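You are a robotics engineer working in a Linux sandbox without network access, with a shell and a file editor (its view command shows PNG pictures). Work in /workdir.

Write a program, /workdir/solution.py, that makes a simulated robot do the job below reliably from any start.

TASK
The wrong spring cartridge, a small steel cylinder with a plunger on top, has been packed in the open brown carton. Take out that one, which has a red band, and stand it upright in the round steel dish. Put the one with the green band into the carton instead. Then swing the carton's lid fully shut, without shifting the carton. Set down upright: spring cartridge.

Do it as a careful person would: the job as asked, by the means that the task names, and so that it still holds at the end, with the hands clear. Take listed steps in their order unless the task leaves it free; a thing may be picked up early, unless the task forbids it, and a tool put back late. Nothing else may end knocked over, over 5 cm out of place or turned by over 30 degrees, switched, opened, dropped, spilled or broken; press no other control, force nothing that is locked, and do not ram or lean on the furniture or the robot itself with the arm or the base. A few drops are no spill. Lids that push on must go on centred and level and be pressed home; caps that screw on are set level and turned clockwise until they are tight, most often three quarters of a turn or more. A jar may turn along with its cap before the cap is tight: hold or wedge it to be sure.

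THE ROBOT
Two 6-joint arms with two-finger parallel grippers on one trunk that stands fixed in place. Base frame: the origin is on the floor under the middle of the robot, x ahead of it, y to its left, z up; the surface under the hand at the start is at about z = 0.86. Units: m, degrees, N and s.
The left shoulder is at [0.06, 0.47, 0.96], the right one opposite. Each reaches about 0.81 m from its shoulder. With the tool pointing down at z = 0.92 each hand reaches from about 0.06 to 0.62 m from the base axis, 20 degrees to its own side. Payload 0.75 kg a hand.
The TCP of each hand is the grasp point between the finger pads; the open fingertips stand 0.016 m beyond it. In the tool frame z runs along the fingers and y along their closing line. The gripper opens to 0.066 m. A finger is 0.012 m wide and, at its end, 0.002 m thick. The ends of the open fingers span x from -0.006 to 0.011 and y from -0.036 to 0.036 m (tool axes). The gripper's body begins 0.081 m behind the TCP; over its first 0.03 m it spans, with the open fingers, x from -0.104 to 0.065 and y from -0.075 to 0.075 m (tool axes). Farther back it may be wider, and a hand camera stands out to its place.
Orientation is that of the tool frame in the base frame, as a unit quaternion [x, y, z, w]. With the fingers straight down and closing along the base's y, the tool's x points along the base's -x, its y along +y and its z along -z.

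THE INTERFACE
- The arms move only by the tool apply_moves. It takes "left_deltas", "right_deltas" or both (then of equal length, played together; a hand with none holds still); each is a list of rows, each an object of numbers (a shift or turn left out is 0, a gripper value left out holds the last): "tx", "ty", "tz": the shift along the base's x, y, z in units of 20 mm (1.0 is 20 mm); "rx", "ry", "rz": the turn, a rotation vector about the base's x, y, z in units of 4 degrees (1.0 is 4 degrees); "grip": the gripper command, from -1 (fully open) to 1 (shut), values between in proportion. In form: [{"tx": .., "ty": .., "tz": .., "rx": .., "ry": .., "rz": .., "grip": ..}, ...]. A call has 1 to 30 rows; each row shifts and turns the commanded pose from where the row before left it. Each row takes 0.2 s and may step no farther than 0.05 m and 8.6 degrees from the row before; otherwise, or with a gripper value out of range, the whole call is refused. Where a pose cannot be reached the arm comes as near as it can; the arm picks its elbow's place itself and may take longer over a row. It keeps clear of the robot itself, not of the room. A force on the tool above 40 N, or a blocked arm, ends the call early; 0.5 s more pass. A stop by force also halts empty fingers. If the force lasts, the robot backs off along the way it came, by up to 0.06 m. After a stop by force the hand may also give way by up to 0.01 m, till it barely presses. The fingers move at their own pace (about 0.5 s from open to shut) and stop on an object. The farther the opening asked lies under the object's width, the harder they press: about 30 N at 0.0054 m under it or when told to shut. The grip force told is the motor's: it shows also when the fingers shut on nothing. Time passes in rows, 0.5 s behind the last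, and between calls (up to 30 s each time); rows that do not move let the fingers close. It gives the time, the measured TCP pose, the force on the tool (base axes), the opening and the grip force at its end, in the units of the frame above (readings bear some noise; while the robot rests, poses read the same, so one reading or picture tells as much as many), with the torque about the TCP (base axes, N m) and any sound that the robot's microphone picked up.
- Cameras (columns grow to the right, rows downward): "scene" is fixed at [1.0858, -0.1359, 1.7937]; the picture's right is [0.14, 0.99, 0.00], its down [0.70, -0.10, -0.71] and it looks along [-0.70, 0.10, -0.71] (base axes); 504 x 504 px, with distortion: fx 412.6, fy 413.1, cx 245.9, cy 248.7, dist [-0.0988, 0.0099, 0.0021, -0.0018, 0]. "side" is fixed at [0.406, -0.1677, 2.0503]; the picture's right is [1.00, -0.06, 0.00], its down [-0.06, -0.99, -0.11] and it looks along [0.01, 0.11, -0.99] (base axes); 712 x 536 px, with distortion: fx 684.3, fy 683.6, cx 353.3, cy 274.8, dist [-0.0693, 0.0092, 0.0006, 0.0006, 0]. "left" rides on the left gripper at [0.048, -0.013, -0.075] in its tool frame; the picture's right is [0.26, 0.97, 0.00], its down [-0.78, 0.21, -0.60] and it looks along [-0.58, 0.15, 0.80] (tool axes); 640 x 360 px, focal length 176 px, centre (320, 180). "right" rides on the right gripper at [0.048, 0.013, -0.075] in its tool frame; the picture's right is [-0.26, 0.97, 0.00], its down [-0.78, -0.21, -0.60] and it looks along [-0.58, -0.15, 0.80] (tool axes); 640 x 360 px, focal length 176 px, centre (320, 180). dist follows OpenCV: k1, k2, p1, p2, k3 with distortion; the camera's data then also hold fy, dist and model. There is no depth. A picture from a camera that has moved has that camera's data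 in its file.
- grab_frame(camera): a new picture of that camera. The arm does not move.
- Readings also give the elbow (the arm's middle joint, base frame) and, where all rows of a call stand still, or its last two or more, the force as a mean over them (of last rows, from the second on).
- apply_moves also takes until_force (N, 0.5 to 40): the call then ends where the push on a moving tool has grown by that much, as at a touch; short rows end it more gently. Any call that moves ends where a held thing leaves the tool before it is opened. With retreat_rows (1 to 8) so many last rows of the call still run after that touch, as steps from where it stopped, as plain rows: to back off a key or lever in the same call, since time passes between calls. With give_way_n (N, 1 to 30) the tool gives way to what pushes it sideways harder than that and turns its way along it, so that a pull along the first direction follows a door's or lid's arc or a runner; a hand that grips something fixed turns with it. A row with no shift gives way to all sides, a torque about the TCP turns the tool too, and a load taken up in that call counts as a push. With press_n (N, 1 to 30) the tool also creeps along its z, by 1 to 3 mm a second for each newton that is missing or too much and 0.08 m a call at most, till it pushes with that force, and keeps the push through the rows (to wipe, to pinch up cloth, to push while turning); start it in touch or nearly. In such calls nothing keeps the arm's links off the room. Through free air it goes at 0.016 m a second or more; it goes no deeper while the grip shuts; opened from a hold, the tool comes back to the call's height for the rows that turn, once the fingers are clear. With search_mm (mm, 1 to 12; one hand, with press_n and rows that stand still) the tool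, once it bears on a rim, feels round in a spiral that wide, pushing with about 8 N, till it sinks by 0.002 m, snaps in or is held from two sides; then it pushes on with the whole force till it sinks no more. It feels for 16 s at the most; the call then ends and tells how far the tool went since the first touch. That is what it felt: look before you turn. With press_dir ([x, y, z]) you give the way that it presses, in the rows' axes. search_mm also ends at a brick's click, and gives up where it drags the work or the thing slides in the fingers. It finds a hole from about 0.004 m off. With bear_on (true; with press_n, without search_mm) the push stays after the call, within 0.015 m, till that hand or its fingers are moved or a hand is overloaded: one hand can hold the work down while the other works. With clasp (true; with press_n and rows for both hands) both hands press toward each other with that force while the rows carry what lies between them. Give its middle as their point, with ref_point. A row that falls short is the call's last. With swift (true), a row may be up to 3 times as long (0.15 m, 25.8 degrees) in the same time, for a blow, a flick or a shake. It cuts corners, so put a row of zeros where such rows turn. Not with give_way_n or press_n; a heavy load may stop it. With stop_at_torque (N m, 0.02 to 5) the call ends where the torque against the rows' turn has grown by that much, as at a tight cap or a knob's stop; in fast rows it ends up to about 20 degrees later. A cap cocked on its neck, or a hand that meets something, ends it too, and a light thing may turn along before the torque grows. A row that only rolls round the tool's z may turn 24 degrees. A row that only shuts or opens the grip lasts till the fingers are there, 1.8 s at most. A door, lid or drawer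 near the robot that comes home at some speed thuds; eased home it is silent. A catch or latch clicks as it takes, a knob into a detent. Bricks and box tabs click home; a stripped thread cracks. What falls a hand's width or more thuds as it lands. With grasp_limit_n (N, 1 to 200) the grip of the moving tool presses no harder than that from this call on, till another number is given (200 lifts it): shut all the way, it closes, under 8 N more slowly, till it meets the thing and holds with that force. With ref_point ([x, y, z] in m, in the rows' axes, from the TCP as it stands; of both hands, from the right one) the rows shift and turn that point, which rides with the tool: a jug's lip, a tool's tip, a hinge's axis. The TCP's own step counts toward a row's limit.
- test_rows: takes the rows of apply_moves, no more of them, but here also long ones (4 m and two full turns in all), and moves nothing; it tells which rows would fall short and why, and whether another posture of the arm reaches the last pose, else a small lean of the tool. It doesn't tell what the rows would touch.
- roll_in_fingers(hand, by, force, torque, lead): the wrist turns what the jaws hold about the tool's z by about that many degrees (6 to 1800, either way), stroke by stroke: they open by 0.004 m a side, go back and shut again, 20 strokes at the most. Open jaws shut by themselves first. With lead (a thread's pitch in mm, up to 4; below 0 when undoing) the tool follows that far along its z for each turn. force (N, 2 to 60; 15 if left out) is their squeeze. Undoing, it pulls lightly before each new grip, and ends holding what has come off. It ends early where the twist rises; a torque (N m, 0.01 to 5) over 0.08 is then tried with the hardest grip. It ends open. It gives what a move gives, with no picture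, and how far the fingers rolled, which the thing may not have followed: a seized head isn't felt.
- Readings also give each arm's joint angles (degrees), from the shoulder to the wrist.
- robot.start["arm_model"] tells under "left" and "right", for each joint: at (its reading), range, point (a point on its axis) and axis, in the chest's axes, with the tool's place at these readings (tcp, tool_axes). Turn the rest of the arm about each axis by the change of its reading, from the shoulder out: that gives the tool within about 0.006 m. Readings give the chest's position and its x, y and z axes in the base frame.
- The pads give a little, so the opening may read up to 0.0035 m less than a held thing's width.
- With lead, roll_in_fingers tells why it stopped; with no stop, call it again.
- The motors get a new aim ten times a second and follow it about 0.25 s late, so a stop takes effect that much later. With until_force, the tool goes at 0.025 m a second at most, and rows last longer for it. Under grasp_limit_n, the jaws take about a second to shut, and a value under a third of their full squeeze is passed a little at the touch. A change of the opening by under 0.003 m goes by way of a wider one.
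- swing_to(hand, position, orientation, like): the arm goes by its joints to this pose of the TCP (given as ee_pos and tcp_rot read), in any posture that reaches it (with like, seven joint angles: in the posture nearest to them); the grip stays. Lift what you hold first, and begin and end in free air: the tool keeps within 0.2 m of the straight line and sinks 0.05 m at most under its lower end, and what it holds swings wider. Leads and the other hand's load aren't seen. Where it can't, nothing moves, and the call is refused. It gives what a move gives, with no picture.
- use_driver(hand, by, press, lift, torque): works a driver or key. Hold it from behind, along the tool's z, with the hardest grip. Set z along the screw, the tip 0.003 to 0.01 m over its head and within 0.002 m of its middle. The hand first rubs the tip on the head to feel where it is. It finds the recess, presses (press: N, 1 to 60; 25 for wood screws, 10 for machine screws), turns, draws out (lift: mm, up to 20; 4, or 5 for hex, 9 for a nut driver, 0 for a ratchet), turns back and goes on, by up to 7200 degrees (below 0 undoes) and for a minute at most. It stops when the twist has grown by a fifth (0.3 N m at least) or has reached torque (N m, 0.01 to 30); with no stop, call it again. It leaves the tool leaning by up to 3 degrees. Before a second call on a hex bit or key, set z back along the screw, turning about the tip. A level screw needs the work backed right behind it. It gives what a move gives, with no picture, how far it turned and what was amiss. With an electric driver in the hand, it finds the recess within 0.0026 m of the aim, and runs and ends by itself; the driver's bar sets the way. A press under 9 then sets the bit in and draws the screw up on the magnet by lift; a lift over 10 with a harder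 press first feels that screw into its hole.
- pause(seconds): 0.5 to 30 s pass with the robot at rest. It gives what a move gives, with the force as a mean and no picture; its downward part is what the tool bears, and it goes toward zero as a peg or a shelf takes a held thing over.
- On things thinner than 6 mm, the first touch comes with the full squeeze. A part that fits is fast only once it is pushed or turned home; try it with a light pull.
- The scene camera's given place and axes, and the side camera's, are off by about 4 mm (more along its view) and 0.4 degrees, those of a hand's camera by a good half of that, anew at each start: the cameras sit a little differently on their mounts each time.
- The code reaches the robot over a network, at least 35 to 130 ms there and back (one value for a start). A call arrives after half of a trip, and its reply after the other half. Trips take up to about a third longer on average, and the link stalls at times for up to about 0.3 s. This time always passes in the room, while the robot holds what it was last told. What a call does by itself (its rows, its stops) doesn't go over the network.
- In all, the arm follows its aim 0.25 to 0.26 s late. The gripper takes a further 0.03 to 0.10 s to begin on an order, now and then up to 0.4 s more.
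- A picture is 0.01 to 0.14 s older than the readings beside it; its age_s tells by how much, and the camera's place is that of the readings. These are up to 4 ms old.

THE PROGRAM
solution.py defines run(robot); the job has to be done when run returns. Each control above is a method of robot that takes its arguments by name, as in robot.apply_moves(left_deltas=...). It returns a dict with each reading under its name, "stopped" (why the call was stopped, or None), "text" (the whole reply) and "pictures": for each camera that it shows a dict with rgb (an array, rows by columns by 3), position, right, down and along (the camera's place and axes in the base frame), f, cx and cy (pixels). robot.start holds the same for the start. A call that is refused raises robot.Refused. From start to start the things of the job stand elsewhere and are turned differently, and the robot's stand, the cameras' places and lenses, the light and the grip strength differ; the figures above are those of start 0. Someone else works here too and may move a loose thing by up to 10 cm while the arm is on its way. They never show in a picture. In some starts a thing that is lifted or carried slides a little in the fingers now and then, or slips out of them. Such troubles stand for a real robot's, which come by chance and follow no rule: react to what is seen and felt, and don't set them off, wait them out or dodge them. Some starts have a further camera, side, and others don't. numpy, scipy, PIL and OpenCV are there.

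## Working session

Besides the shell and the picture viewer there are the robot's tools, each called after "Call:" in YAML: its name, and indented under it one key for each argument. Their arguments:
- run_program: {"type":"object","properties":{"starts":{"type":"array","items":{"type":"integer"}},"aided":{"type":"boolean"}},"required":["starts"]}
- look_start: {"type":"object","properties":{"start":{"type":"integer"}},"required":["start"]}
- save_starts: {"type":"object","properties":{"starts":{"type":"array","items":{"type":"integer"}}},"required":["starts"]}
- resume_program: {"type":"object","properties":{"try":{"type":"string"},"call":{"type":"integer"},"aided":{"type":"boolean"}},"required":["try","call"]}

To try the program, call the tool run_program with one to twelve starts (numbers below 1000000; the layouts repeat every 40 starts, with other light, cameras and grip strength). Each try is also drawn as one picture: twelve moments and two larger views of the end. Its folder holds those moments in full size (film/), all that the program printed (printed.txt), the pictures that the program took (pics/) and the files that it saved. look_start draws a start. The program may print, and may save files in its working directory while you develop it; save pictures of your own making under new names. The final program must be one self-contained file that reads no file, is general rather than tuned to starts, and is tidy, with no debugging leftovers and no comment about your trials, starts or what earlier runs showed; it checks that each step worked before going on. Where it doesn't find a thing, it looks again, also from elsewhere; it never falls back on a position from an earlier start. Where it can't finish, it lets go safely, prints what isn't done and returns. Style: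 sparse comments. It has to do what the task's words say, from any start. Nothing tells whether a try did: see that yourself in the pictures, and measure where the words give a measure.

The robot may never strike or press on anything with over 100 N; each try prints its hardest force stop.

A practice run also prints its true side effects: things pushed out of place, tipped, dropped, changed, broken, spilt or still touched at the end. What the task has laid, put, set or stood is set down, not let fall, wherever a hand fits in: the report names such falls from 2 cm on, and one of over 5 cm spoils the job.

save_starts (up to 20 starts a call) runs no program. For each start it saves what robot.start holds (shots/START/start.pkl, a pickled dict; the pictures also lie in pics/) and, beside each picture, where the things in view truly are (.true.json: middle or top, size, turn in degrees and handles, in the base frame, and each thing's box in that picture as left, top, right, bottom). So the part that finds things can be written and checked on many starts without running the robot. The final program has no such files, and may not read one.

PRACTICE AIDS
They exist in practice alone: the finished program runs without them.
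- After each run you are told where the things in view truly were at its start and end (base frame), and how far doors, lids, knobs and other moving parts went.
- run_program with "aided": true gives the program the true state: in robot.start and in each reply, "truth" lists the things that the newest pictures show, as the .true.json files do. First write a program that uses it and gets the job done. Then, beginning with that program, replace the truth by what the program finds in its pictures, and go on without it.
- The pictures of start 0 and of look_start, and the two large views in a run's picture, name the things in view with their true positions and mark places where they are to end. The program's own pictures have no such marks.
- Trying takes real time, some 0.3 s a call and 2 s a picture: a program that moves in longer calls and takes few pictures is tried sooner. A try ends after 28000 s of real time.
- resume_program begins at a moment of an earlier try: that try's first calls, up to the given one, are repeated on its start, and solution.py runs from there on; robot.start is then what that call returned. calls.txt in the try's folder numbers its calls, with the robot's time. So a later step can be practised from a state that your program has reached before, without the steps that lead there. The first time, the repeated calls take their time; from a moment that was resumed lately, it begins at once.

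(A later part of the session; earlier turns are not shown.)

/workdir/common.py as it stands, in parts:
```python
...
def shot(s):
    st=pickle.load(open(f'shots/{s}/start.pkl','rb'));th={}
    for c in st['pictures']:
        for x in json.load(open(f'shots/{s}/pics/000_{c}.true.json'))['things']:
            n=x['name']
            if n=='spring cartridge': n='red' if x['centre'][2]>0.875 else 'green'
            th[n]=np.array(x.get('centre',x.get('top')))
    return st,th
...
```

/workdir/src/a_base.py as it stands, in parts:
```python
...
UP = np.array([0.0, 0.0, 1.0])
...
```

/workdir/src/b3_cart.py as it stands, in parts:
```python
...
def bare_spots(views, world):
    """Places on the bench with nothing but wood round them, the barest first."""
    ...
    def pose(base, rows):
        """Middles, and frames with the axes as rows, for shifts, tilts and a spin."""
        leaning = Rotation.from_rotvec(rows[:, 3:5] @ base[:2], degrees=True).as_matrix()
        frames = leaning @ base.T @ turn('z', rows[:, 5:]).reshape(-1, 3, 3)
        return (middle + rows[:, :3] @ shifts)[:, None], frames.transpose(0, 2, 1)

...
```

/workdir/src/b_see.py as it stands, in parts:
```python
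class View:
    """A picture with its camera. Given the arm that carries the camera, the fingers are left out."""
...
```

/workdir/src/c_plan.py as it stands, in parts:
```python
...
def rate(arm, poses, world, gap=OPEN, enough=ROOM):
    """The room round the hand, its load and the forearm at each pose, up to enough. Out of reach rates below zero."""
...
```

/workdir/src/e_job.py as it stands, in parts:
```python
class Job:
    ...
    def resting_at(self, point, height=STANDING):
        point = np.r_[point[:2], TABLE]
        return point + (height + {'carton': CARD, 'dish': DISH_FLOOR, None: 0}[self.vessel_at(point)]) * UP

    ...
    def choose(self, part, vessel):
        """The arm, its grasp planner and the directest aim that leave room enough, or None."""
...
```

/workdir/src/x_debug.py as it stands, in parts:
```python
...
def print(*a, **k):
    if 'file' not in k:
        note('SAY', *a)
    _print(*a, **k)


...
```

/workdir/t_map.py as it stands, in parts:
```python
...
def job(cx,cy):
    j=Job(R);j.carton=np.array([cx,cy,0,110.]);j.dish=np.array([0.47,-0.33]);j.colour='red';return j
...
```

```bash
cd /workdir && cat src/e_job.py src/x_debug.py
```

```text
class Job:
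    """The robot with what it knows of the carton, the dish and the cartridges."""

    def __init__(self, robot):
        self.robot = robot
        self.right, self.left = Arm(robot, 'right'), Arm(robot, 'left')
        self.cameras = [name for name in ('scene', 'side') if name in robot.start['pictures']]
        self.carton, self.dish = np.array([FAR, FAR, 0, 110]), np.array([FAR, FAR])
        self.views, self.bare, self.parts = [], [], {}
        # The arm at work, the cartridge being dealt with, and those lifted but not yet set down.
        self.arm, self.colour, self.lifted, self.last_aim = self.right, None, set(), None

    def bystanders(self):
        return [part.middle for colour, part in self.parts.items() if colour != self.colour]

    def vessel_at(self, point, margin=0.0):
        if np.linalg.norm(point[:2] - self.dish) < DISH_RADIUS:
            return 'dish'
        return 'carton' if (np.abs(carton_frame(point, self.carton)[:2]) - (HX, HY) < margin).all() else None

    def resting_at(self, point, height=STANDING):
        point = np.r_[point[:2], TABLE]
        return point + (height + {'carton': CARD, 'dish': DISH_FLOOR, None: 0}[self.vessel_at(point)]) * UP

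    # Moving

    def thread(self, arm, path):
        """Go from pose to pose, the more exactly the less room there is."""
        rooms = rate(arm, path, self, enough=2 * ROOM) if len(path) else []
        done, height = 0, arm.pose[2] + 0.001
        for i, room in enumerate(rooms):
            if i == len(path) - 1 or rooms[max(i - 1, 0):i + 2].min() < 1.5 * ROOM:
                if i > done:
                    arm.follow(path[done:i + 1])
                if arm.reach(path[i], np.clip(0.35 * room, 0.003, 0.008)) > 0.008 and path[-1, 2] < height:
                    raise Setback('the hand is held up')
                done = i + 1

    def travel(self, arm, goal):
        """Rise clear of everything and go to the goal, the other arm being at home."""
        if arm is not self.arm:
            self.rest()
            self.arm = arm
        self.thread(arm, way_out(arm, arm.pose, self)[1:])
        arm.follow(route(arm, goal, self))
        if goal is not arm.home:
            arm.reach(goal, 0.006, 3)

    def rest(self):
        if not np.allclose(self.arm.pose, self.arm.home):
            self.travel(self.arm, self.arm.home)
        return True

    def viewpoint(self, arm, spot, slant=42, swerve=0, farther=0.0):
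        """Rating and pose for a slanted look at the spot, which shows a band and avoids the glare from level steel."""
        anchor = SIGHT + farther * UP

        def cost(rows):
            rays = tool_axes(rows[:, 3:]) @ (anchor - CAMERA)
            foot, eyes = carton_frame(spot - 0.04 * UP, self.carton), carton_frame(spot - rays, self.carton)
            return (0.012 * hidden_by_carton(foot, eyes, self.carton[3])
                    + 1.5e-4 * np.abs(np.degrees(np.arccos(-unit(rays)[:, 2])) - slant)
                    + np.abs(rows[:, 3:] - (bearing(arm.hand, spot) + swerve, 20, 0)) @ (3e-5, 2e-5, 1e-4))

        return roomiest(arm, self, trials(arm, [spot], LEANS, TILTS), anchor, cost)

    # Looking

    def fixed_views(self):
        return [View(self.robot.grab_frame(camera=name)['pictures'][name]) for name in self.cameras]

    def overviews(self):
        """Sets of pictures of the bench: the last survey's, then new ones with the hand elsewhere each time."""
        yield self.views
        arm = self.right if self.arm.load is None else self.arm
        for x, y in ((0.3, -0.5), (0.42, -0.3), (0.3, -0.1), (0.5, -0.1)):
            rating, pose = self.viewpoint(arm, np.array([x, y, TABLE]), 10, farther=0.17)
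            if rating > 0:
                self.travel(arm, pose)
                yield self.fixed_views()
                yield [arm.look()]

    def survey(self):
        """Find the carton, the dish and the bare places afresh, as anything may have been moved."""
        if self.arm.load is None:
            self.rest()
        self.views = self.fixed_views()
        carton_fit = dish_fit = 0.4
        for views in self.overviews():
            if carton_fit < 0.6:
                carton_fit, self.carton = max((carton_fit, self.carton), find_carton(views), key=first)
            if dish_fit < 0.6:
                dish_fit, self.dish = max((dish_fit, self.dish), find_dish(views), key=first)
            if min(carton_fit, dish_fit) >= 0.6:
                break
        if min(carton_fit, dish_fit) == 0.4:
            raise Failed("the carton or the dish can't be found")
        if self.arm.load is None:
            self.bare = bare_spots(self.views, self)

    def sight_vessel(self, arm, view, point, wide):
        """Correct the hand's pose and the place of the vessel at this point by its edges. False if they aren't there."""
        vessel = self.vessel_at(point, 0.06 * wide)
        spread = np.array((0.012, 0.012, 0.004, 3, 3, 3) if wide else (0.003, 0.003, 0.002, 1, 1, 1))
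        if vessel == 'carton':
            edges = in_sight(view, joined([box_edges(0.006), lid_edges(self.carton[3], 0.006)]), self.carton)
            edges, place = [e[0] for e in on_table(edges, self.carton[None])], self.carton
        elif vessel == 'dish':
            points, directions = dish_edges(90)
            edges, place = (points + np.r_[self.dish, TABLE], directions), self.dish
            spread[3:] *= (0.3, 0.3, 0.01)
        else:
            return False
        if self.vessel_at(point) is None:
            # From beside it, the carton shows too little to tell more than its own place.
            spread[2:] *= 0.01
        shift, twist, fit = fit_hand(view, edges, spread)
        if fit < 0.5 or np.linalg.norm(shift) > 0.035 or Rotation.from_matrix(twist @ arm.twist).magnitude() > 0.17:
            return False
        arm.correct(view, shift, twist)
        place[:2] -= shift[:2]
        return True

    def sight_part(self, view, middle, axes, within, least):
        """The cartridge that rests near this place, or None. Its colour is None where the band doesn't show."""
        middle, axis, fit, redness = fit_cartridge(view, middle, axes, within)
        if fit < least or not view.sees(middle[None])[0]:
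            return None
        upright = axis[2] > 0.7
        # From afar the floor tells its distance best, from close by its size does.
        ray = middle - view.position
        doubt = (0.15 * np.linalg.norm(ray) * ray[2]) ** 2
        too_low = self.resting_at(middle, STANDING if upright else LYING)[2] - middle[2]
        return SimpleNamespace(middle=middle + ray * too_low / ray[2] * doubt / (doubt + 0.003 ** 2), fit=fit,
                               upright=upright, axis=UP if upright else unit(unit(axis * (1, 1, 0)) - 0.09 * UP),
                               colour='red' if redness > 0.06 else 'green' if redness < -0.06 else None)

    def guesses(self):
        if self.colour in self.parts:
            yield self.parts[self.colour].middle
        elif self.colour == 'red':
            yield self.resting_at(self.carton)
        for views in self.overviews():
            yield from likely_spots(views, self)
            yield from (self.resting_at(place) for place in (self.dish, self.carton))

    def inspect(self, guess, swerve, farther):
        """What may be cartridges round this place, going by a look from nearby, best fit first."""
        for arm in (self.right, self.left):
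            rating, pose = self.viewpoint(arm, guess, swerve=swerve, farther=farther)
            if rating > 0:
                break
        else:
            return []
        self.travel(arm, pose)
        view = arm.look()
        self.sight_vessel(arm, view, guess, True)
        spots = [guess] + likely_spots([view], self, guess)
        if np.linalg.norm(guess[:2] - self.dish) < 0.1:
            spots += list(ring_points(0.035, 0, 7)[0][:, :2] + self.dish)
        found = []
        for spot in spots:
            part = self.sight_part(view, self.resting_at(spot), RESTING, 0.02, 0.29)
            if part is not None and part.colour == self.colour and part.fit > 0.5:
                return [part]
            found += [part] * (part is not None)
        return sorted(found, key=lambda part: -part.fit)

    def locate(self, colour):
        """Inspect one likely place after another, and anything doubtful from other sides, till the cartridge is seen."""
        self.colour, tried = colour, []
        for guess in self.guesses():
            visits = sum(np.linalg.norm(guess - place) < 0.03 for place in tried)
            tried.append(guess)
            for swerve, farther in ((0, 0), (-70, -0.06), (70, -0.06), (120, -0.03))[visits:] if visits < 3 else []:
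                seen = self.inspect(guess, swerve, farther)
                self.parts.update({part.colour: part for part in seen[::-1] if part.colour and part.fit > 0.4})
                seen = [part for part in seen if all(np.linalg.norm(part.middle - other) > 0.02 for other in self.bystanders())]
                if not seen:
                    break
                if seen[0].fit > 0.4 and seen[0].colour == colour or seen[0].fit > 0.5:
                    self.parts[colour] = seen[0]
                    return seen[0]
                guess = seen[0].middle
        raise Failed(f"the {colour} cartridge can't be found")

    # Picking and placing. An aim is 'dish' or 'carton', or on the way there 'stand' or 'lay' on the bench.

    def targets(self, aim):
        """Where the cartridge's middle may go, and a cost of trial poses there."""
        if aim in ('stand', 'lay'):
            spots = np.array(self.bare) + (STANDING if aim == 'stand' else LYING) * UP
            return spots, lambda rows: 0.03 * np.abs(farthest_shoulder(rows[:, :3]) - 0.5)
        centre = self.resting_at(self.carton if aim == 'carton' else self.dish)
        spots = centre + grid((-0.02, 0, 0.02), (-0.02, 0, 0.02), [0])

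        def cost(rows):
            off = np.linalg.norm(rows[:, :3] - centre, axis=1)
            return 0.2 * off + np.maximum(off - 0.025, 0)
        return spots, cost

    def drop_pose(self, arm, aim):
        spots, place_cost = self.targets(aim)
        held = stance(arm.load.axis)
        lean = held - 95 * np.sign(held) if aim == 'lay' else held

        def cost(rows):
            total = place_cost(rows) + SLANT_COST * np.abs(rows[:, 4] - lean)
            if aim == 'lay':
                regrasp = np.c_[rows[:, :4], np.full(len(rows), -46 * np.sign(held)), rows[:, 5]]
                total += 0.5 * (ROOM - rate(arm, anchored(regrasp, arm.load.middle), self))
            return total

        rows = trials(arm, spots, np.clip(lean + np.array([-8, 0, 8]), -50, 50))
        play = 0.005 * (aim in ('dish', 'carton'))
        return roomiest(arm, self, rows, arm.load.middle, cost, (play, play, 0, 5, 2, 0))

    def shortfall(self, arm, aim, hold):
        """How much room will be lacking at the aim, as a function of the stance in which the cartridge is held."""
        if aim == 'lay':
            return lambda stances: 0
        spots, cost = self.targets(aim)
        rows = trials(arm, spots)
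        rooms = rate(arm, anchored(rows, PINCH) + (0, 0, hold, 0, 0, 0), self) - cost(rows)
        lack = ROOM - rooms.reshape(-1, len(LEANS)).max(0)
        return lambda stances: (lack + SLANT_COST * np.abs(stances[:, None] - LEANS)).min(1)

    def grasp_pose(self, arm, part, hold, shortfall):
        spot = part.middle + hold * UP

        def cost(rows):
            axes = tool_axes(rows[:, 3:])
            held = part.axis @ axes
            skew = np.degrees(np.arcsin(np.abs(held[:, 1])))
            off = np.abs(np.einsum('ij,ijk->ik', rows[:, :3] - spot, axes))
            return (shortfall(stance(held)) + 3e-4 * skew + 2e-3 * np.maximum(skew - (14 if part.upright else 25), 0)
                    + off @ (3, 0.6, 3) + 2 * np.maximum(off[:, 1] - 0.007, 0) + np.abs(rows[:, 4:]) @ (4e-5, 6e-5))

        rows = trials(arm, [spot], LEANS, TILTS if part.upright else 2 * np.array(TILTS))
        return roomiest(arm, self, rows, PINCH - 0.004 * UP * (not part.upright), cost, (0.002, 0.002, 0, 5, 2, 3))

    def choose(self, part, vessel):
        """The arm, its grasp planner and the directest aim that leave room enough, or None."""
        detours = ['stand'] * (self.last_aim != 'stand') if part.upright else ['stand', 'lay']
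        options = []
        for aim in [vessel] + detours * bool(self.bare):
            for hold, arm in itertools.product(HOLDS[:1 + part.upright], (self.right, self.left)):
                plan = partial(self.grasp_pose, arm, part, hold, self.shortfall(arm, aim, hold))
                options.append((plan()[0] - 0.002 * (hold > 0), arm, plan, aim))
                if options[-1][0] > 0.007:
                    break
            if max(options, key=first)[0] > 0.002:
                break
        rating, *choice = max(options, key=first)
        return choice if rating > -0.01 else None

    def lower(self, arm, plan, sight, lowest):
        """Bring the hand down toward the planned pose in stages, shifting its way by what each look shows.

        sight gives a landmark and the point of the tool frame that is to keep to it. Returns the pose as shifted.
        """
        self.travel(arm, way_out(arm, plan()[1], self)[-1])
        target = sight(arm.look(), TOP)
        path = way_out(arm, plan()[1], self)
        self.travel(arm, path[-1])
        level, axes = len(path), tool_axes(path[0, 3:])
        for stop in (6, 3, lowest, lowest, lowest):
            self.thread(arm, path[stop:max(level, stop + 1)][::-1])
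            level = stop
            seen = sight(arm.look(), level)
            change = (seen[0] - target[0]) - axes @ (seen[1] - target[1])
            if np.linalg.norm(change) > 0.015:
                raise Setback('things are not where they were seen')
            path[:, :3] += change
            target = seen
            if stop == lowest and (lowest or np.linalg.norm(arm.position - path[0, :3]) < 0.0025):
                break
            if stop == lowest:
                arm.reach(path[0], 0.002)
        return path[0]

    def pick(self, part, arm, plan, aim):
        def sight(view, level):
            self.sight_vessel(arm, view, part.middle, level == TOP)
            seen = self.sight_part(view, part.middle, [part.axis], 0.03 if level == TOP else 0.014, 0.32)
            if seen is None and level <= 3:
                raise Setback('the cartridge is out of sight')
            if seen is not None and seen.colour not in (self.colour, None):
                self.parts[seen.colour] = seen
                raise Setback('this is the other cartridge')
            if seen is not None:
                part.middle, part.axis = seen.middle, seen.axis
            return part.middle, PINCH

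        arm.grip(OPEN)
        self.lower(arm, plan, sight, 0)
        arm.grip(0)
        if not 0.009 < arm.gap < 0.031:
            arm.grip(OPEN)
            raise Setback('the fingers missed the cartridge')
        arm.load = SimpleNamespace(middle=(part.middle - arm.position) @ arm.axes * (1, 0, 1),
                                   axis=unit(part.axis @ arm.axes * (1, 0, 1)), aim=aim)
        self.lifted.add(self.colour)

    def sight_load(self, arm, view):
        """Update how the cartridge sits in the fingers, in which it may have slid."""
        load = arm.load
        for slide in (0, 0.008, 0.016, 0.024):
            guess = arm.position + arm.axes @ load.middle - slide * UP
            found = fit_cartridge(view, guess, [arm.axes @ load.axis], 0.006, 0.003)
            best = found if slide == 0 or found[2] > best[2] + 0.03 else best
            if best[2] > 0.6:
                break
        middle, axis, fit, _ = best
        if fit > 0.4:
            load.middle, load.axis = (middle - arm.position) @ arm.axes, unit(axis @ arm.axes * (1, 0, 1))

    def put(self, aim):
        """Set the held cartridge down at the aim or, where there is no room for that, on the bench."""
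        arm, options = self.arm, []
        for aim in [aim] + ['stand', 'lay'] * bool(self.bare):
            options.append((self.drop_pose(arm, aim)[0], aim))
            if options[-1][0] > -0.003:
                break
        rating, aim = max(options, key=first)
        if rating < -0.008:
            raise Failed('there is no place to set the cartridge down')

        def sight(view, level):
            landmark = self.targets(aim)[0].mean(0)
            if aim in ('dish', 'carton') and not self.sight_vessel(arm, view, landmark, level == TOP) and level > 1:
                raise Setback(f'the {aim} is not where it was')
            self.sight_load(arm, view)
            return self.targets(aim)[0].mean(0), arm.load.middle

        try:
            pose = self.lower(arm, partial(self.drop_pose, arm, aim), sight, 1)
            arm.reach(pose + (0, 0, 0.01, 0, 0, 0), 0.006, 1)
            arm.touch_down(pose[2], 0.006, 2)
        finally:
            self.parts[self.colour].middle = self.resting_at(arm.position)
        arm.load, self.last_aim = None, aim
        arm.grip(OPEN)
        self.lifted.discard(self.colour)

    def deliver(self, colour, vessel):
        """Bring the cartridge nearer to standing in the vessel. True once it is seen there, and was set down."""
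        self.survey()
        if self.arm.load is None:
            if 'green' not in self.parts:
                self.locate('green')
            part = self.locate(colour)
            there = part.upright and self.vessel_at(part.middle) == vessel
            choice = None if there and colour not in self.lifted else self.choose(part, vessel)
            if choice is None and not there:
                raise Failed(f"no hand can get at the {colour} cartridge")
            if choice is None:
                return True
            self.pick(part, *choice)
        self.put(self.arm.load.aim)
        return False

    def let_go(self):
        if self.arm.load is not None:
            self.put('stand' if self.bare else 'dish')
        return True

    # The lid

    def on_lid(self, x, along, angle):
        return lid_point(x, along, angle, CARD) @ turn('z', self.carton[2]).T + (*self.carton[:2], TABLE)

    def swing_lid(self):
        """Push the lid over from behind with the left fingertips, till it is nearly shut."""
        arm = self.left
        arm.grip(0)
        angles = np.linspace(self.carton[3] + 15, 14, 24)
        tips = self.on_lid(-0.06, np.interp(angles, (14, 70), (0.1, 0.135)), angles)
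        turns = np.c_[np.full(24, self.carton[2] - 63), np.clip(angles - 65, 46, 80), np.zeros(24)]
        path = anchored(np.c_[tips, turns], TIP)
        self.travel(arm, path[0] + (0, 0.02, 0.06, 0, 0, 0))
        self.thread(arm, path[:1])
        arm.follow(path, step=0.008)
        self.carton[3] = 4
        arm.follow([path[-1] + (0, 0.03, 0.08, 0, 0, 0)])

    def press_lid(self):
        """Press the lid's front edge home with the right fingertips."""
        arm = self.right
        arm.grip(0)
        rows = trials(arm, [self.on_lid(-0.02, LID - 0.015, 0) + 0.04 * UP])
        pose = roomiest(arm, self, rows, TIP, lambda rows: 2e-4 * np.abs(rows[:, 4]))[1]
        self.travel(arm, pose)
        arm.touch_down(pose[2] - 0.038, 0.005, 3)
        arm.reach(pose, 0.01)
        self.carton[3] = 0

    def sight_lid(self):
        """Take the lid's angle from a look at the carton's front."""
        arm, front = self.right, self.on_lid(-0.03, LID, 0)
        rows = trials(arm, [front])
        pose = roomiest(arm, self, rows, SIGHT - 0.04 * UP, lambda rows: np.abs(rows[:, 3:5] - (75, 40)) @ (1e-4, 4e-4))[1]
        self.travel(arm, pose)
        view = arm.look()
        if not self.sight_vessel(arm, view, self.resting_at(self.carton), True):
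            self.carton[3] = 110
            raise Setback('the carton looks otherwise than it should')
        self.carton[3] = lid_angle([view], self.carton, np.arange(0, 176))

    def shut_lid(self):
        """Bring the lid nearer to shut. True once it is seen to be."""
        if self.carton[3] > 15:
            self.survey()
            self.swing_lid()
            self.sight_lid()
        if self.carton[3] <= 15:
            self.press_lid()
            self.sight_lid()
        return self.carton[3] < 2


def persist(step, tries):
    """Repeat a step till it reports that it is done. False if it can't be."""
    for _ in range(tries):
        try:
            if step():
                return True
        except Setback as setback:
            print(f'Trying again: {setback}.')
        except Failed as failure:
            print(f'Giving up: {failure}.')
            break
    return False


def run(robot):
    job = Job(robot)
    steps = [('stand the red cartridge in the dish', lambda: job.deliver('red', 'dish'), 14),
             ('stand the green cartridge in the carton', lambda: job.deliver('green', 'carton'), 14),
             ('check that the red one still stands in the dish', lambda: job.deliver('red', 'dish'), 8),
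             ('shut the lid', job.shut_lid, 4)]
    while steps and persist(*steps[0][1:]):
        steps.pop(0)
    persist(job.let_go, 3)
    persist(job.rest, 3)
    print('Not done: ' + '; '.join(step[0] for step in steps) + '.' if steps else 'Done.')


import pickle, traceback, time
_run = run
LOG, TRUTH, T = [], {}, [0.0]
np.set_printoptions(precision=1, suppress=True, linewidth=200)
_out, _calls = open('trace.txt', 'w'), open('moves.txt', 'w', buffering=1)


def note(*a):
    print('%6.1f' % T[0], *a, file=_out, flush=True)


def mm(v):
    return (np.asarray(v) * 1000).round().astype(int)


def pose_text(p):
    return f'{mm(p[:3])}{p[3:].round().astype(int)}'


class Spy:
    def __init__(self, robot):
        self._r, self.start, self.Refused, self.calls = robot, robot.start, robot.Refused, 0
        self.eat(robot.start)

    def eat(self, r):
        T[0] = r.get('t', T[0])
        if 'truth' in r:
            TRUTH['parts'] = [(mm(t['centre']).tolist(), t['tilt']) for t in r['truth'] if t['name'] == 'spring cartridge']
            for t in r['truth']:
                if t['name'] == 'parts carton': TRUTH['carton'] = mm(t['centre'][:2]).tolist() + [t['yaw']]
                if t['name'] == 'dish': TRUTH['dish'] = mm(t['top'][:2]).tolist()
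                if t['name'] == 'carton lid': TRUTH['lid'] = t['now']

    def __getattr__(self, name):
        def call(**k):
            r = getattr(self._r, name)(**k)
            self.calls += 1
            self.eat(r)
            if name == 'grab_frame':
                LOG.append(dict(t=T[0], call=self.calls, camera=k['camera'], picture=r['pictures'][k['camera']], truth=dict(TRUTH), fits=[]))
                note(f'#{len(LOG) - 1} call {self.calls}', k['camera'], TRUTH)
            else:
                h = 'left' if 'left_deltas' in k else 'right'
                print(self.calls, T[0], h, len(k.get(h + '_deltas', [])), mm(r[h + '_ee_pos']), r[h + '_finger_gap'], r[h + '_gripper_force'], r[h + '_wrist_force'], r[h + '_joint angles'], r.get('stopped'), TRUTH, file=_calls)
            heard = [l for l in r.get('text', '').split('\n') if 'heard' in l]
            if r.get('stopped') or heard: note('   !!', r.get('stopped'), heard)
            return r
        return call


def wrap(owner, name, after, before=None):
    f = getattr(owner, name) if owner else globals()[name]
    def g(*a, **k):
        if before: before(*a)
        r = f(*a, **k)
        after(r, *a)
        return r
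    setattr(owner, name, g) if owner else globals().__setitem__(name, g)


def _look(v, arm):
    LOG[-1].update(arm=SimpleNamespace(position=arm.position, axes=arm.axes, gap=arm.gap, shift=arm.shift, twist=arm.twist))
    note('   at', mm(arm.position), 'want', pose_text(arm.pose), 'dz', mm(arm.shift[2]), 'E', Rotation.from_matrix(arm.twist).as_rotvec(degrees=True), 'gap', arm.gap)


def _hand(r, view, edges, spread):
    LOG[-1]['fits'].append(view.pixels((edges[0] - view.tcp - r[0]) @ r[1] + view.tcp))
    note('   hand', mm(r[0]), Rotation.from_matrix(r[1]).as_rotvec(degrees=True), round(r[2], 2))


def _cart(r, view, middle, axis, *a):
    B = np.c_[(*across(r[1]), r[1])]
    LOG[-1]['fits'].append(view.pixels(cartridge_edges((view.position - r[0]) @ B)[0] @ B.T + r[0]))
    note('   cart', mm(r[0]), 'moved', mm(r[0] - middle), 'axis', (r[1] * 57).round(), 'fit', round(r[2], 2), 'red', round(r[3], 2))


wrap(Arm, 'look', _look)
wrap(None, 'fit_hand', _hand)
wrap(None, 'fit_cartridge', _cart)
wrap(None, 'find_carton', lambda r, *a: note('carton', mm(r[1][:2]), r[1][2:], round(r[0], 2)))
wrap(None, 'find_dish', lambda r, *a: note('dish', mm(r[1]), round(r[0], 2)))
wrap(None, 'likely_spots', lambda r, *a: note('   spots', [mm(p[:2]).tolist() for p in r]))
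wrap(None, 'way_out', lambda r, arm, p, w: len(r) > 2 and note('   way', pose_text(r[0]), pose_text(r[-1]), mm(rate(arm, r, w))))
wrap(None, 'route', lambda r, arm, g, w: note('   route', arm.hand, pose_text(g), len(r), mm(rate(arm, r, w, arm.gap).min())))
wrap(None, 'lid_angle', lambda r, v, c, a: a[0] == 0 and note('lidseen', r, TRUTH.get('lid')))
wrap(Arm, 'reach', lambda r, arm, p, w=0.003, *a: r > max(w, 0.005) and note('   reach off', mm(r), mm(arm.position - p[:3]), pose_text(p)))
wrap(Arm, 'grip', lambda r, arm, g: note('grip', g, arm.gap, mm(arm.position)))
wrap(Arm, 'touch_down', lambda r, arm, h, *a: note('touch', mm(arm.position[2] - h), 'load', arm.load and (mm(arm.load.middle).tolist(), int(stance(arm.load.axis)))))
wrap(Job, 'grasp_pose', lambda r, j, arm, part, hold, s: note('   grasp', arm.hand, hold, mm(r[0]), pose_text(r[1])))
wrap(Job, 'drop_pose', lambda r, j, arm, aim: note('   drop', aim, mm(r[0]), pose_text(r[1])))
wrap(Job, 'choose', lambda r, *a: note('choose', r and (r[0].hand[0], 'head' if r[1].args[2] else 'body', r[2], mm(r[1]()[0]))))
wrap(Job, 'locate', lambda r, *a: note('found', r.colour, mm(r.middle), (r.axis * 10).round(), round(r.fit, 2)))
for _n in ('pick', 'put', 'survey', 'swing_lid', 'press_lid'):
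    wrap(Job, _n, lambda r, *a: None, lambda *a, n=_n: note('BEGIN', n))
_print = print


def print(*a, **k):
    if 'file' not in k:
        note('SAY', *a)
    _print(*a, **k)


DROPS = 0
_lower, _dropped = Job.lower, [0]


def lower(self, arm, plan, sight, lowest):
    if lowest and _dropped[0] < DROPS and abs(stance(arm.load.axis)) < 30 and self.vessel_at(arm.position) == ('carton' if self.colour == 'red' else None):
        _dropped[0] += 1
        rng = np.random.default_rng(int(1e6 * abs(self.dish[0])))
        up = way_out(arm, arm.pose, self)
        self.thread(arm, up[1:])
        path = route(arm, way_out(arm, plan()[1], self)[-1], self)
        k = rng.integers(1, len(path))
        arm.follow(path[:k], rest=0)
        note('DROP', k, len(path))
        arm.follow(path[k:k + 3], gap=0.04)
        arm.grip(0)
    return _lower(self, arm, plan, sight, lowest)


Job.lower = lower


def run(robot):
    spy = Spy(robot)
    try:
        _run(spy)
    except Exception:
        note(traceback.format_exc())
        print(traceback.format_exc()[-300:])
    finally:
        note('DONE', spy.calls, TRUTH)
        for l in LOG:
            l['picture'] = dict(l['picture'], rgb=cv2.imencode('.png', np.asarray(l['picture']['rgb']))[1])
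        pickle.dump(LOG, open('log.pkl', 'wb'))
```

```bash
cd /workdir && python br.py 16_7; echo; python br.py 16_7 0 400 | cut -c1-260 | tail -60; echo; python br.py 16_10 | cut -c1-3000
```

```text
016_start7 choose 'r' 'body' 'dish' 8 21:pick 39:<the cartridge is out of sight.> choose None 60:<Giving up: no hand can get at the red cartridge.> 72:<Not done: stand the red cartridge in the dish; sta> 72 DONE 37 {[([519, 26, 876], 0), ([315, -242, 873], 0)], [453, -201], [450, 50, 0.0], 110.1}

  15.9    route right [ 403  -22 1026][53 32  0] 12 20
  21.0 #4 call 10 right {[([450, 51, 876], 0), ([315, -242, 873], 0)], [453, -201], [450, 50, 0.0], 110.1}
  21.0    at [ 404  -20 1026] want [ 403  -22 1026][53 32  0] dz 7 E [ 0.9  3.3 -7.1] gap 0.0661
  21.0    hand [-7  1  4] [-0.4  0.1 -0.7] 0.65
  21.0    spots [[466, 53]]
  21.0    cart [456  45 882] moved [ 0 -1  3] axis [-2. -0. 57.] fit 0.61 red 0.26
  21.0 found red [457  47 879] [ 0.  0. 10.] 0.61
  21.0    grasp right 0.0 8 [455  47 892][61 16 -8]
  21.0    grasp right 0.0 8 [455  47 892][61 16 -8]
  21.0 choose ('r', 'body', 'dish', np.int64(8))
  21.0 BEGIN pick
  24.9 grip 0.046 0.046 [ 404  -20 1030]
  24.9    grasp right 0.0 8 [455  47 892][61 16 -8]
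  24.9    way [455  47 892][61 16 -8] [ 438   22 1027][56 22 -8] [14 16 20 20 20 20 20 20 20 20]
  24.9    route right [ 438   22 1027][56 22 -8] 3 20
  27.7 #5 call 14 right {[([450, 51, 876], 0), ([315, -242, 873], 0)], [453, -201], [450, 50, 0.0], 110.1}
  27.7    at [ 438   23 1025] want [ 438   22 1027][56 22 -8] dz 10 E [ 0.5  3.4 -7.7] gap 0.046
  27.7    hand [11 -7 -4] [1.3 1.8 2.5] 0.65
  27.7    cart [448  48 883] moved [-10   1   4] axis [ 2.  3. 57.] fit 0.74 red 0.23
  27.7    grasp right 0.0 8 [446  49 893][ 61  16 -11]
  27.7    way [446  49 893][ 61  16 -11] [ 429   25 1028][ 56  22 -11] [13 18 20 20 20 20 20 20 20 20]
  27.7    route right [ 429   25 1028][ 56  22 -11] 2 20
  31.9 #6 call 17 right {[([450, 51, 876], 0), ([315, -242, 873], 0)], [453, -201], [450, 50, 0.0], 110.1}
  31.9    at [437  37 982] want [437  37 983][ 56  22 -11] dz 7 E [ 1.6  5.3 -5.2] gap 0.046
  31.9    hand [-5 -4 -5] [ 1.3 -1.6 -0.5] 0.66
  31.9    cart [449  50 885] moved [0 1 6] axis [-1.  0. 57.] fit 0.78 red 0.31
  39.4 #7 call 24 right {[([519, 26, 876], 0), ([315, -242, 873], 0)], [453, -201], [450, 50, 0.0], 110.1}
  39.4    at [448  52 938] want [448  52 940][ 56  22 -11] dz 1 E [ 3.   3.7 -5.6] gap 0.046
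  39.4    hand [ 0  0 -4] [ 1.3 -0.9  0.4] 0.73
  39.4    cart [462  56 890] moved [11  4  9] axis [ 1.  1. 57.] fit 0.03 red 0.0
  39.4 SAY Trying again: the cartridge is out of sight.
  39.4 BEGIN survey
  39.4    way [448  52 940][ 56  22 -11] [ 428   19 1030][ 61  25 -11] [-74  20  20  20  20  20  20]
  48.0    route right [ 300 -470 1158][0 0 0] 19 20
  52.6 #8 call 32 scene {[([519, 26, 876], 0), ([315, -242, 873], 0)], [453, -201], [450, 50, 0.0], 110.1}
  52.6 #9 call 33 side {[([519, 26, 876], 0), ([315, -242, 873], 0)], [453, -201], [450, 50, 0.0], 110.1}
  52.6 carton [448  51] [ -0.3 110. ] 0.75
  52.6 dish [ 450 -202] 0.83
  52.6    route right [ 400  -17 1028][53 32  0] 18 20
  60.7 #10 call 36 right {[([519, 26, 876], 0), ([315, -242, 873], 0)], [453, -201], [450, 50, 0.0], 110.1}
  60.7    at [ 401  -15 1029] want [ 400  -17 1028][53 32  0] dz -2 E [ 4.3  2.9 -5.2] gap 0.046
  60.7    hand [-2 -3  5] [-0.8  1.3 -0.1] 0.67
  60.7    spots [[530, 32], [347, 110]]
  60.7    cart [439  42 864] moved [-13 -10 -15] axis [  1. -56. -12.] fit 0.08 red -0.0
  60.7    cart [527  32 874] moved [-4  0 -5] axis [-4. -4. 57.] fit 0.51 red 0.21
  60.7 found red [522  30 878] [ 0.  0. 10.] 0.51
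  60.7    grasp right 0.0 -16 [519  27 891][37 28  0]
  60.7    grasp left 0.0 -95 [514  31 889][ 0 48 -7]
  60.7    grasp right 0.021 -10 [517  29 911][21 36 -8]
  60.7    grasp left 0.021 -102 [514  31 910][-9 49 -1]
  60.7    grasp right 0.0 -18 [517  29 891][10 33  1]
  60.7    grasp left 0.0 -17 [515  30 890][ 3 44 -2]
  60.7    grasp right 0.021 -14 [517  29 911][21 36 -8]
  60.7    grasp left 0.021 -12 [516  30 911][ 21  36 -12]
  60.7 choose None
  60.7 SAY Giving up: no hand can get at the red cartridge.
  60.7    route right [ 300 -470 1158][0 0 0] 18 20
  72.3 SAY Not done: stand the red cartridge in the dish; stand the green cartridge in the carton; check that the red one still stands in the dish; sh
  72.3 DONE 37 {[([519, 26, 876], 0), ([315, -242, 873], 0)], [453, -201], [450, 50, 0.0], 110.1}


016_start10 choose 'r' 'body' 'dish' 17 17:pick 39:<the cartridge is out of sight.> choose 'r' 'head' 'dish' 8 177:pick gap0.0129 218:put dish 221:<the cartridge slipped out of the fingers.> 222:!!SLIP 222:<stopped in row 2 (right hand): the held thing left> choose 'r' 'head' 'dish' 10 252:pick gap0.0129 281:put dish 291:!!SLIP 291:<the cartridge slipped out of the fingers.> choose 'r' 'body' 'lay' 11 307:pick gap0.0215 342:put lay touch 3 load ([5, 0, 10], 102) choose 'r' 'body' 'stand' 9 388:pick gap0.0211 412:put stand touch 2 load ([1, -1, 12], -51) choose 'r' 'body' 'dish' 19 452:pick gap0.0211 473:put dish touch -1 load ([4, -1, 18], 13) choose 'r' 'body' 'carton' 16 528:pick gap0.0215 543:put carton touch -4 load ([1, -1, 16], 2) 617:swing_lid 640:!!None ['heard: thud'] lidseen 4 -0.0 648:press_lid touch 14 load None lidseen 0 -0.0 671:<Done.> 671 DONE 416 {[([503, -414, 887], 0), ([495, -101, 876], 0)], [504, -416], [499, -99, 0.0], -0.0}
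```

```bash
cd /workdir && cat t_map.py t_map2.py t_ch.py; ls runs | tail -30; ls runs/016_start7*
```

```text
from common import *
import sys
class R: start={'pictures':{},**{h+k:v for h,s in (('right',-1),('left',1)) for k,v in (('_ee_pos',[0.3,0.47*s,1.158]),('_tcp_rot',[0,1,0,0]),('_finger_gap',0.066))}}
fit_mount=lambda *a:np.zeros(3)
R.start=shot(0)[0]
def job(cx,cy):
    j=Job(R);j.carton=np.array([cx,cy,0,110.]);j.dish=np.array([0.47,-0.33]);j.colour='red';return j
if __name__=='__main__':
  for c in sys.argv[1:]:
    cx,cy=map(float,c.split(','));j=job(cx,cy);print(c)
    xs=(-0.1,-0.09,-0.075,-0.06,-0.03,0,0.03,0.06,0.09)
    print('    ',' '.join('%9d'%(x*1000) for x in xs))
    for dy in (0.06,0.045,0.03,0,-0.03,-0.045,-0.06):
        o=[]
        for dx in xs:
            p=SimpleNamespace(middle=np.array([cx+dx,cy+dy,0.879]),axis=UP,upright=True)
            r=[j.grasp_pose(a,p,lambda s:0)[0] for a in (j.right,j.left)]
            o.append('%4d/%-4d'%tuple(max(-99,round(x*1000)) for x in r))
        print('%4d'%(dy*1000),' '.join(o),flush=True)
from t_map import *
def gp(j,arm,p,hold):
    spot=p+hold*UP
    def cost(rows):
        axes=tool_axes(rows[:,3:]);held=UP@axes;skew=np.degrees(np.arcsin(np.abs(held[:,1])))
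        off=np.abs(np.einsum('ij,ijk->ik',rows[:,:3]-spot,axes))
        return 3e-4*skew+2e-3*np.maximum(skew-14,0)+off@(3,0.6,3)+2*np.maximum(off[:,1]-0.007,0)
    return roomiest(arm,j,trials(arm,[spot],LEANS,TILTS),PINCH,cost,(0.002,0.002,0,5,2,3))
if __name__=='__main__':
  for c in sys.argv[1:]:
    cx,cy=map(float,c.split(','));j=job(cx,cy);print(c)
    xs=(-0.1,-0.09,-0.075,-0.06,-0.03,0,0.03,0.06,0.09)
    print('    ',' '.join('%9d'%(x*1000) for x in xs))
    for dy in (0.06,0.045,0.03,0,-0.03,-0.045,-0.06):
        o=[]
        for dx in xs:
            r=[gp(j,a,np.array([cx+dx,cy+dy,0.879]),0.018)[0] for a in (j.right,j.left)]
            o.append('%4d/%-4d'%tuple(max(-99,round(x*1000)) for x in r))
        print('%4d'%(dy*1000),' '.join(o),flush=True)
from t_map import *
for s in map(int,sys.argv[1:]):
    st,th=shot(s);j=job(*th['parts carton'][:2]);j.dish=th['dish'][:2]
    j.views=[View(st['pictures'][c]) for c in ('scene','side') if c in st['pictures']];j.bare=bare_spots(j.views,j)
    P={c:SimpleNamespace(middle=j.resting_at(th[c]),axis=UP,upright=True) for c in ('red','green')};j.parts=P;o=[]
    for c,v in (('red','dish'),('green','carton')):
        j.colour=c
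        for k in range(3):
            r=j.choose(P[c],v)
            if r is None: o.append('NONE');break
            arm,plan,aim=r;rt,pose=plan()
            A=tool_axes(pose[3:]);arm.load=SimpleNamespace(middle=(P[c].middle-pose[:3])@A*(1,0,1),axis=unit(UP@A*(1,0,1)))
            r2,p2=j.drop_pose(arm,aim);P[c].middle=j.resting_at(p2[:3]+tool_axes(p2[3:])@arm.load.middle);arm.load=None
            o.append(f"{c[0]}:{arm.hand[0]}{'H' if plan.args[2] else 'B'} {rt*1000:.0f} {pose[3:].round().astype(int)}>{aim} {r2*1000:.0f}"+(f" {P[c].middle[:2]}" if aim!=v else ''))
            if aim==v: break
    print(s,j.carton[:2].round(2),' | '.join(o),flush=True)
009_start2
010_start2
011_start0
011_start4
011_start6
012_start0
012_start6
013_start10
013_start12
013_start3
013_start4
014_start1
014_start10
014_start12
014_start20
014_start3
014_start5
014_start8
014_start9
015_start10
016_start10
016_start13
016_start19
016_start22
016_start24
016_start27
016_start30
016_start32
016_start5
016_start7
calls.txt
film
film.png
log.pkl
moves.txt
pics
printed.txt
solution.py
trace.txt
```

```bash
cd /workdir && cat common.py; cat > t_lay.py <<'E'
from common import *
import collections
C=collections.Counter()
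for s in range(40):
    st,th=shot(s); C[tuple((th['parts carton'][:2]*20).round()/20)]+=1
    print(s,th['parts carton'][:2].round(3),th['dish'][:2].round(2),th['green'][:2].round(2),'side' in st['pictures'])
print(C)
E
OMP_NUM_THREADS=1 python t_lay.py
```

```text
import glob,pickle,json,types,time,sys,os
exec(''.join(open(f).read() for f in sorted(glob.glob('/workdir/src/[a-e]*.py'))))
np.set_printoptions(precision=2,suppress=True,linewidth=170)
def shot(s):
    st=pickle.load(open(f'shots/{s}/start.pkl','rb'));th={}
    for c in st['pictures']:
        for x in json.load(open(f'shots/{s}/pics/000_{c}.true.json'))['things']:
            n=x['name']
            if n=='spring cartridge': n='red' if x['centre'][2]>0.875 else 'green'
            th[n]=np.array(x.get('centre',x.get('top')))
    return st,th
def hview(l,h='right'):
    p,R,g=l['arm'];return View(l['pictures'][h],types.SimpleNamespace(position=p,axes=R,gap=g))
def draw(v,pts,scale=2,crop=None,gamma=0.8):
    im=(v.rgb**gamma*255*(0.6+0.4*v.free[...,None])).astype(np.uint8)[...,::-1]
    o=np.zeros(2)
    if crop is not None:
        c,r=crop;o=np.array(c).round().astype(int)-r
        im=cv2.copyMakeBorder(im,400,400,400,400,0)[o[1]+400:o[1]+400+2*r,o[0]+400:o[0]+400+2*r]
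    im=cv2.resize(im,None,fx=scale,fy=scale,interpolation=cv2.INTER_CUBIC)
    for P,col in zip(pts,((0,255,255),(255,0,255),(0,255,0))):
        for p in v.pixels(np.reshape(P,(-1,3))):
            if np.abs(p).max()<5000: cv2.circle(im,tuple(((p-o+0.5)*scale-0.5).round().astype(int).tolist()),1,col,-1)
    return im
def tile(ims,cols,out='v/a.png'):
    h=max(i.shape[0] for i in ims);w=max(i.shape[1] for i in ims)
    M=np.zeros(((len(ims)+cols-1)//cols*h,cols*w,3),np.uint8)
    for k,i in enumerate(ims): M[k//cols*h:k//cols*h+i.shape[0],k%cols*w:k%cols*w+i.shape[1]]=i
    cv2.imwrite(out,M)
0 [ 0.5 -0.1] [ 0.49 -0.3 ] [ 0.36 -0.32] True
1 [0.45 0.05] [ 0.47 -0.15] [ 0.24 -0.21] True
2 [ 0.45 -0.05] [ 0.43 -0.33] [ 0.42 -0.19] True
3 [ 0.5  -0.05] [ 0.47 -0.35] [ 0.28 -0.15] True
4 [0.45 0.  ] [ 0.44 -0.22] [ 0.3  -0.12] True
5 [0.55 0.05] [ 0.55 -0.14] [ 0.36 -0.24] True
6 [ 0.45 -0.05] [ 0.42 -0.33] [ 0.28 -0.13] True
7 [0.45 0.05] [ 0.45 -0.2 ] [ 0.32 -0.24] True
8 [ 0.5  -0.05] [ 0.44 -0.35] [ 0.42 -0.16] True
9 [0.5 0. ] [ 0.49 -0.28] [ 0.34 -0.23] True
10 [ 0.5 -0.1] [ 0.5  -0.42] [ 0.47 -0.29] True
11 [ 0.5 -0.1] [ 0.48 -0.38] [ 0.33 -0.33] True
12 [ 0.45 -0.05] [ 0.48 -0.28] [ 0.31 -0.34] True
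13 [ 0.45 -0.05] [ 0.39 -0.33] [ 0.41 -0.18] True
14 [ 0.45 -0.05] [ 0.44 -0.34] [ 0.25 -0.15] True
15 [ 0.45 -0.05] [ 0.46 -0.29] [ 0.26 -0.24] True
16 [ 0.45 -0.05] [ 0.41 -0.32] [ 0.27 -0.26] True
17 [ 0.45 -0.05] [ 0.45 -0.32] [ 0.32 -0.31] True
18 [0.45 0.  ] [ 0.42 -0.33] [ 0.25 -0.16] True
19 [0.5 0. ] [ 0.49 -0.23] [ 0.32 -0.14] True
20 [ 0.45 -0.05] [ 0.4  -0.35] [ 0.23 -0.31] True
21 [ 0.45 -0.05] [ 0.43 -0.38] [ 0.34 -0.25] True
22 [ 0.45 -0.05] [ 0.46 -0.31] [ 0.24 -0.26] True
23 [ 0.45 -0.05] [ 0.48 -0.34] [ 0.33 -0.35] True
24 [ 0.45 -0.1 ] [ 0.47 -0.34] [ 0.34 -0.23] True
25 [ 0.45 -0.05] [ 0.39 -0.37] [ 0.32 -0.19] True
26 [ 0.5 -0.1] [ 0.51 -0.37] [ 0.39 -0.33] True
27 [0.45 0.  ] [ 0.44 -0.28] [ 0.32 -0.27] True
28 [ 0.45 -0.05] [ 0.42 -0.3 ] [ 0.24 -0.22] True
29 [ 0.45 -0.05] [ 0.4  -0.34] [ 0.3  -0.16] True
30 [ 0.45 -0.1 ] [ 0.46 -0.34] [ 0.25 -0.22] True
31 [ 0.45 -0.05] [ 0.46 -0.26] [ 0.33 -0.25] True
32 [ 0.5  -0.05] [ 0.49 -0.26] [ 0.34 -0.28] True
33 [ 0.45 -0.05] [ 0.47 -0.25] [ 0.31 -0.31] True
34 [ 0.45 -0.05] [ 0.47 -0.25] [ 0.34 -0.29] True
35 [ 0.5  -0.05] [ 0.42 -0.32] [ 0.36 -0.2 ] True
36 [ 0.5  -0.05] [ 0.46 -0.36] [ 0.34 -0.21] True
37 [ 0.45 -0.05] [ 0.43 -0.34] [ 0.31 -0.19] True
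38 [ 0.45 -0.05] [ 0.41 -0.29] [ 0.28 -0.19] True
39 [ 0.45 -0.1 ] [ 0.43 -0.33] [ 0.29 -0.38] True
Counter({(np.float64(0.45), np.float64(-0.05)): 20, (np.float64(0.5), np.float64(-0.05)): 5, (np.float64(0.5), np.float64(-0.1)): 4, (np.float64(0.45), np.float64(0.0)): 3, (np.float64(0.45), np.float64(-0.1)): 3, (np.float64(0.45), np.float64(0.05)): 2, (np.float64(0.5), np.float64(0.0)): 2, (np.float64(0.55), np.float64(0.05)): 1})
```

```bash
cd /workdir && cat > t_mc.py <<'E'
from t_map import *
def cases(part,parts,n=5):
    for s in range(part,40,parts):
        rng=np.random.default_rng(s);st,th=shot(s);j=job(*th['parts carton'][:2]);j.dish=th['dish'][:2]
        j.views=[View(st['pictures'][c]) for c in ('scene','side') if c in st['pictures']];j.bare=bare_spots(j.views,j)
        k=0
        while k<n:
            a,r=rng.uniform(0,2*np.pi),rng.uniform(0.05,0.1);d=r*np.array([np.cos(a),np.sin(a),0])
            if abs(d[0])>0.1 or abs(d[1])>0.064: continue
            k+=1
            P={c:SimpleNamespace(middle=j.resting_at(th[c]+d*(c=='red')),axis=UP,upright=True) for c in ('red','green')};j.parts=P;j.colour='red'
            yield s,j,P['red'],d
if __name__=='__main__':
    for s,j,p,d in cases(int(sys.argv[1]),2):
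        t=time.time();r=j.choose(p,'dish')
        if r is None: print(s,j.carton[:2].round(2),(d[:2]*1000).round(),'NONE',flush=True);continue
        arm,plan,aim=r;rt,pose=plan()
        print(s,j.carton[:2].round(2),(d[:2]*1000).round(),arm.hand[0],'H' if plan.args[2] else 'B',aim,'rating %.0f'%(rt*1000),'room %.0f'%(1000*rate(arm,pose[None],j)[0]),pose[3:].round(),'%.0fs'%(time.time()-t),flush=True)
E
export OMP_NUM_THREADS=1; (timeout 570 python t_mc.py 0 > o1 & timeout 570 python t_mc.py 1 > o2; wait); cat o1 o2 | wc -l; cat o1 o2 | grep -c NONE; cat o1 o2 | grep -E "NONE|rating -|room -|room [0-4] "
```

```text
200
8
4 [0.45 0.  ] [ 71. -26.] r H dish rating -0 room 7 [ 18.  31. -16.] 5s
4 [0.45 0.  ] [ 19. -56.] r B dish rating -0 room 7 [-93.  12.  14.] 5s
4 [0.45 0.  ] [ 53. -56.] NONE
8 [ 0.5  -0.05] [ 48. -51.] r H dish rating -2 room 4 [-53.  48.  12.] 5s
12 [ 0.45 -0.05] [ 74. -56.] r H dish rating -2 room 5 [ 89.  -5. -13.] 5s
20 [ 0.45 -0.05] [81. 58.] r H dish rating -2 room 1 [56. 44.  0.] 5s
32 [ 0.5  -0.05] [-77. -57.] r H dish rating -3 room 4 [90. -8. 13.] 6s
34 [ 0.45 -0.05] [94.  2.] r B dish rating 1 room 3 [-0. 25.  2.] 6s
36 [ 0.5  -0.05] [ 55. -43.] r H dish rating -0 room 3 [-30.  48.  -2.] 6s
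1 [0.45 0.05] [-97.  -7.] r H dish rating -0 room 4 [89.  8. -1.] 6s
1 [0.45 0.05] [ 33. -62.] r H dish rating -3 room 5 [183. -16.  -3.] 5s
5 [0.55 0.05] [-64.  -6.] NONE
5 [0.55 0.05] [65. 23.] NONE
5 [0.55 0.05] [-44.  28.] NONE
5 [0.55 0.05] [95. 30.] NONE
5 [0.55 0.05] [-36. -50.] NONE
7 [0.45 0.05] [ 10. -60.] r H dish rating -3 room 1 [180. -20.  -0.] 5s
7 [0.45 0.05] [91.  3.] r H dish rating -7 room 1 [ 52.  38. -18.] 5s
7 [0.45 0.05] [-78.  -2.] l H stand rating -0 room 7 [-3.  3.  0.] 6s
7 [0.45 0.05] [90. -3.] r H dish rating -5 room 2 [ 59.  35. -16.] 5s
9 [0.5 0. ] [ 44. -47.] NONE
9 [0.5 0. ] [-71. -54.] r H dish rating -2 room 1 [89. -0.  6.] 6s
9 [0.5 0. ] [71. 12.] r H dish rating -2 room 1 [ 8. 45.  2.] 5s
9 [0.5 0. ] [91.  3.] r B stand rating -9 room 0 [ 0. 50.  4.] 4s
13 [ 0.45 -0.05] [ 84. -53.] r B stand rating -2 room 3 [142. -48.   1.] 6s
19 [0.5 0. ] [-84.  46.] r H dish rating -5 room -1 [122.  48.   1.] 6s
19 [0.5 0. ] [ 65. -31.] NONE
19 [0.5 0. ] [-68.  43.] r H dish rating -1 room 5 [83. 28. 12.] 5s
27 [0.45 0.  ] [ 81. -37.] r H dish rating -5 room -2 [ 1. 32. -6.] 5s
31 [ 0.45 -0.05] [-84. -53.] r H dish rating -6 room -3 [ 50. -27.   1.] 6s
35 [ 0.5  -0.05] [ 89. -39.] r H dish rating -6 room -1 [  6.  36. -12.] 4s
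```

Call:
save_starts:
  starts: [40,81,122,163,204,245,286,327,368,409,1010,2051,3092,14133,25174,136215,247256,358297,469338,580379]

```text
shots/40: start.pkl, pics/000_scene.true.json, pics/000_right.true.json, pics/000_left.true.json, pics/000_side.true.json
shots/81: start.pkl, pics/000_scene.true.json, pics/000_right.true.json, pics/000_left.true.json, pics/000_side.true.json
shots/122: start.pkl, pics/000_scene.true.json, pics/000_right.true.json, pics/000_left.true.json, pics/000_side.true.json
shots/163: start.pkl, pics/000_scene.true.json, pics/000_right.true.json, pics/000_left.true.json, pics/000_side.true.json
shots/204: start.pkl, pics/000_scene.true.json, pics/000_right.true.json, pics/000_left.true.json, pics/000_side.true.json
shots/245: start.pkl, pics/000_scene.true.json, pics/000_right.true.json, pics/000_left.true.json, pics/000_side.true.json
shots/286: start.pkl, pics/000_scene.true.json, pics/000_right.true.json, pics/000_left.true.json, pics/000_side.true.json
shots/327: start.pkl, pics/000_scene.true.json, pics/000_right.true.json, pics/000_left.true.json, pics/000_side.true.json
shots/368: start.pkl, pics/000_scene.true.json, pics/000_right.true.json, pics/000_left.true.json, pics/000_side.true.json
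shots/409: start.pkl, pics/000_scene.true.json, pics/000_right.true.json, pics/000_left.true.json, pics/000_side.true.json
shots/1010: start.pkl, pics/000_scene.true.json, pics/000_right.true.json, pics/000_left.true.json, pics/000_side.true.json
shots/2051: start.pkl, pics/000_scene.true.json, pics/000_right.true.json, pics/000_left.true.json, pics/000_side.true.json
shots/3092: start.pkl, pics/000_scene.true.json, pics/000_right.true.json, pics/000_left.true.json, pics/000_side.true.json
shots/14133: start.pkl, pics/000_scene.true.json, pics/000_right.true.json, pics/000_left.true.json, pics/000_side.true.json
shots/25174: start.pkl, pics/000_scene.true.json, pics/000_right.true.json, pics/000_left.true.json, pics/000_side.true.json
shots/136215: start.pkl, pics/000_scene.true.json, pics/000_right.true.json, pics/000_left.true.json, pics/000_side.true.json
shots/247256: start.pkl, pics/000_scene.true.json, pics/000_right.true.json, pics/000_left.true.json, pics/000_side.true.json
shots/358297: start.pkl, pics/000_scene.true.json, pics/000_right.true.json, pics/000_left.true.json, pics/000_side.true.json
shots/469338: start.pkl, pics/000_scene.true.json, pics/000_right.true.json, pics/000_left.true.json, pics/000_side.true.json
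shots/580379: start.pkl, pics/000_scene.true.json, pics/000_right.true.json, pics/000_left.true.json, pics/000_side.true.json
```

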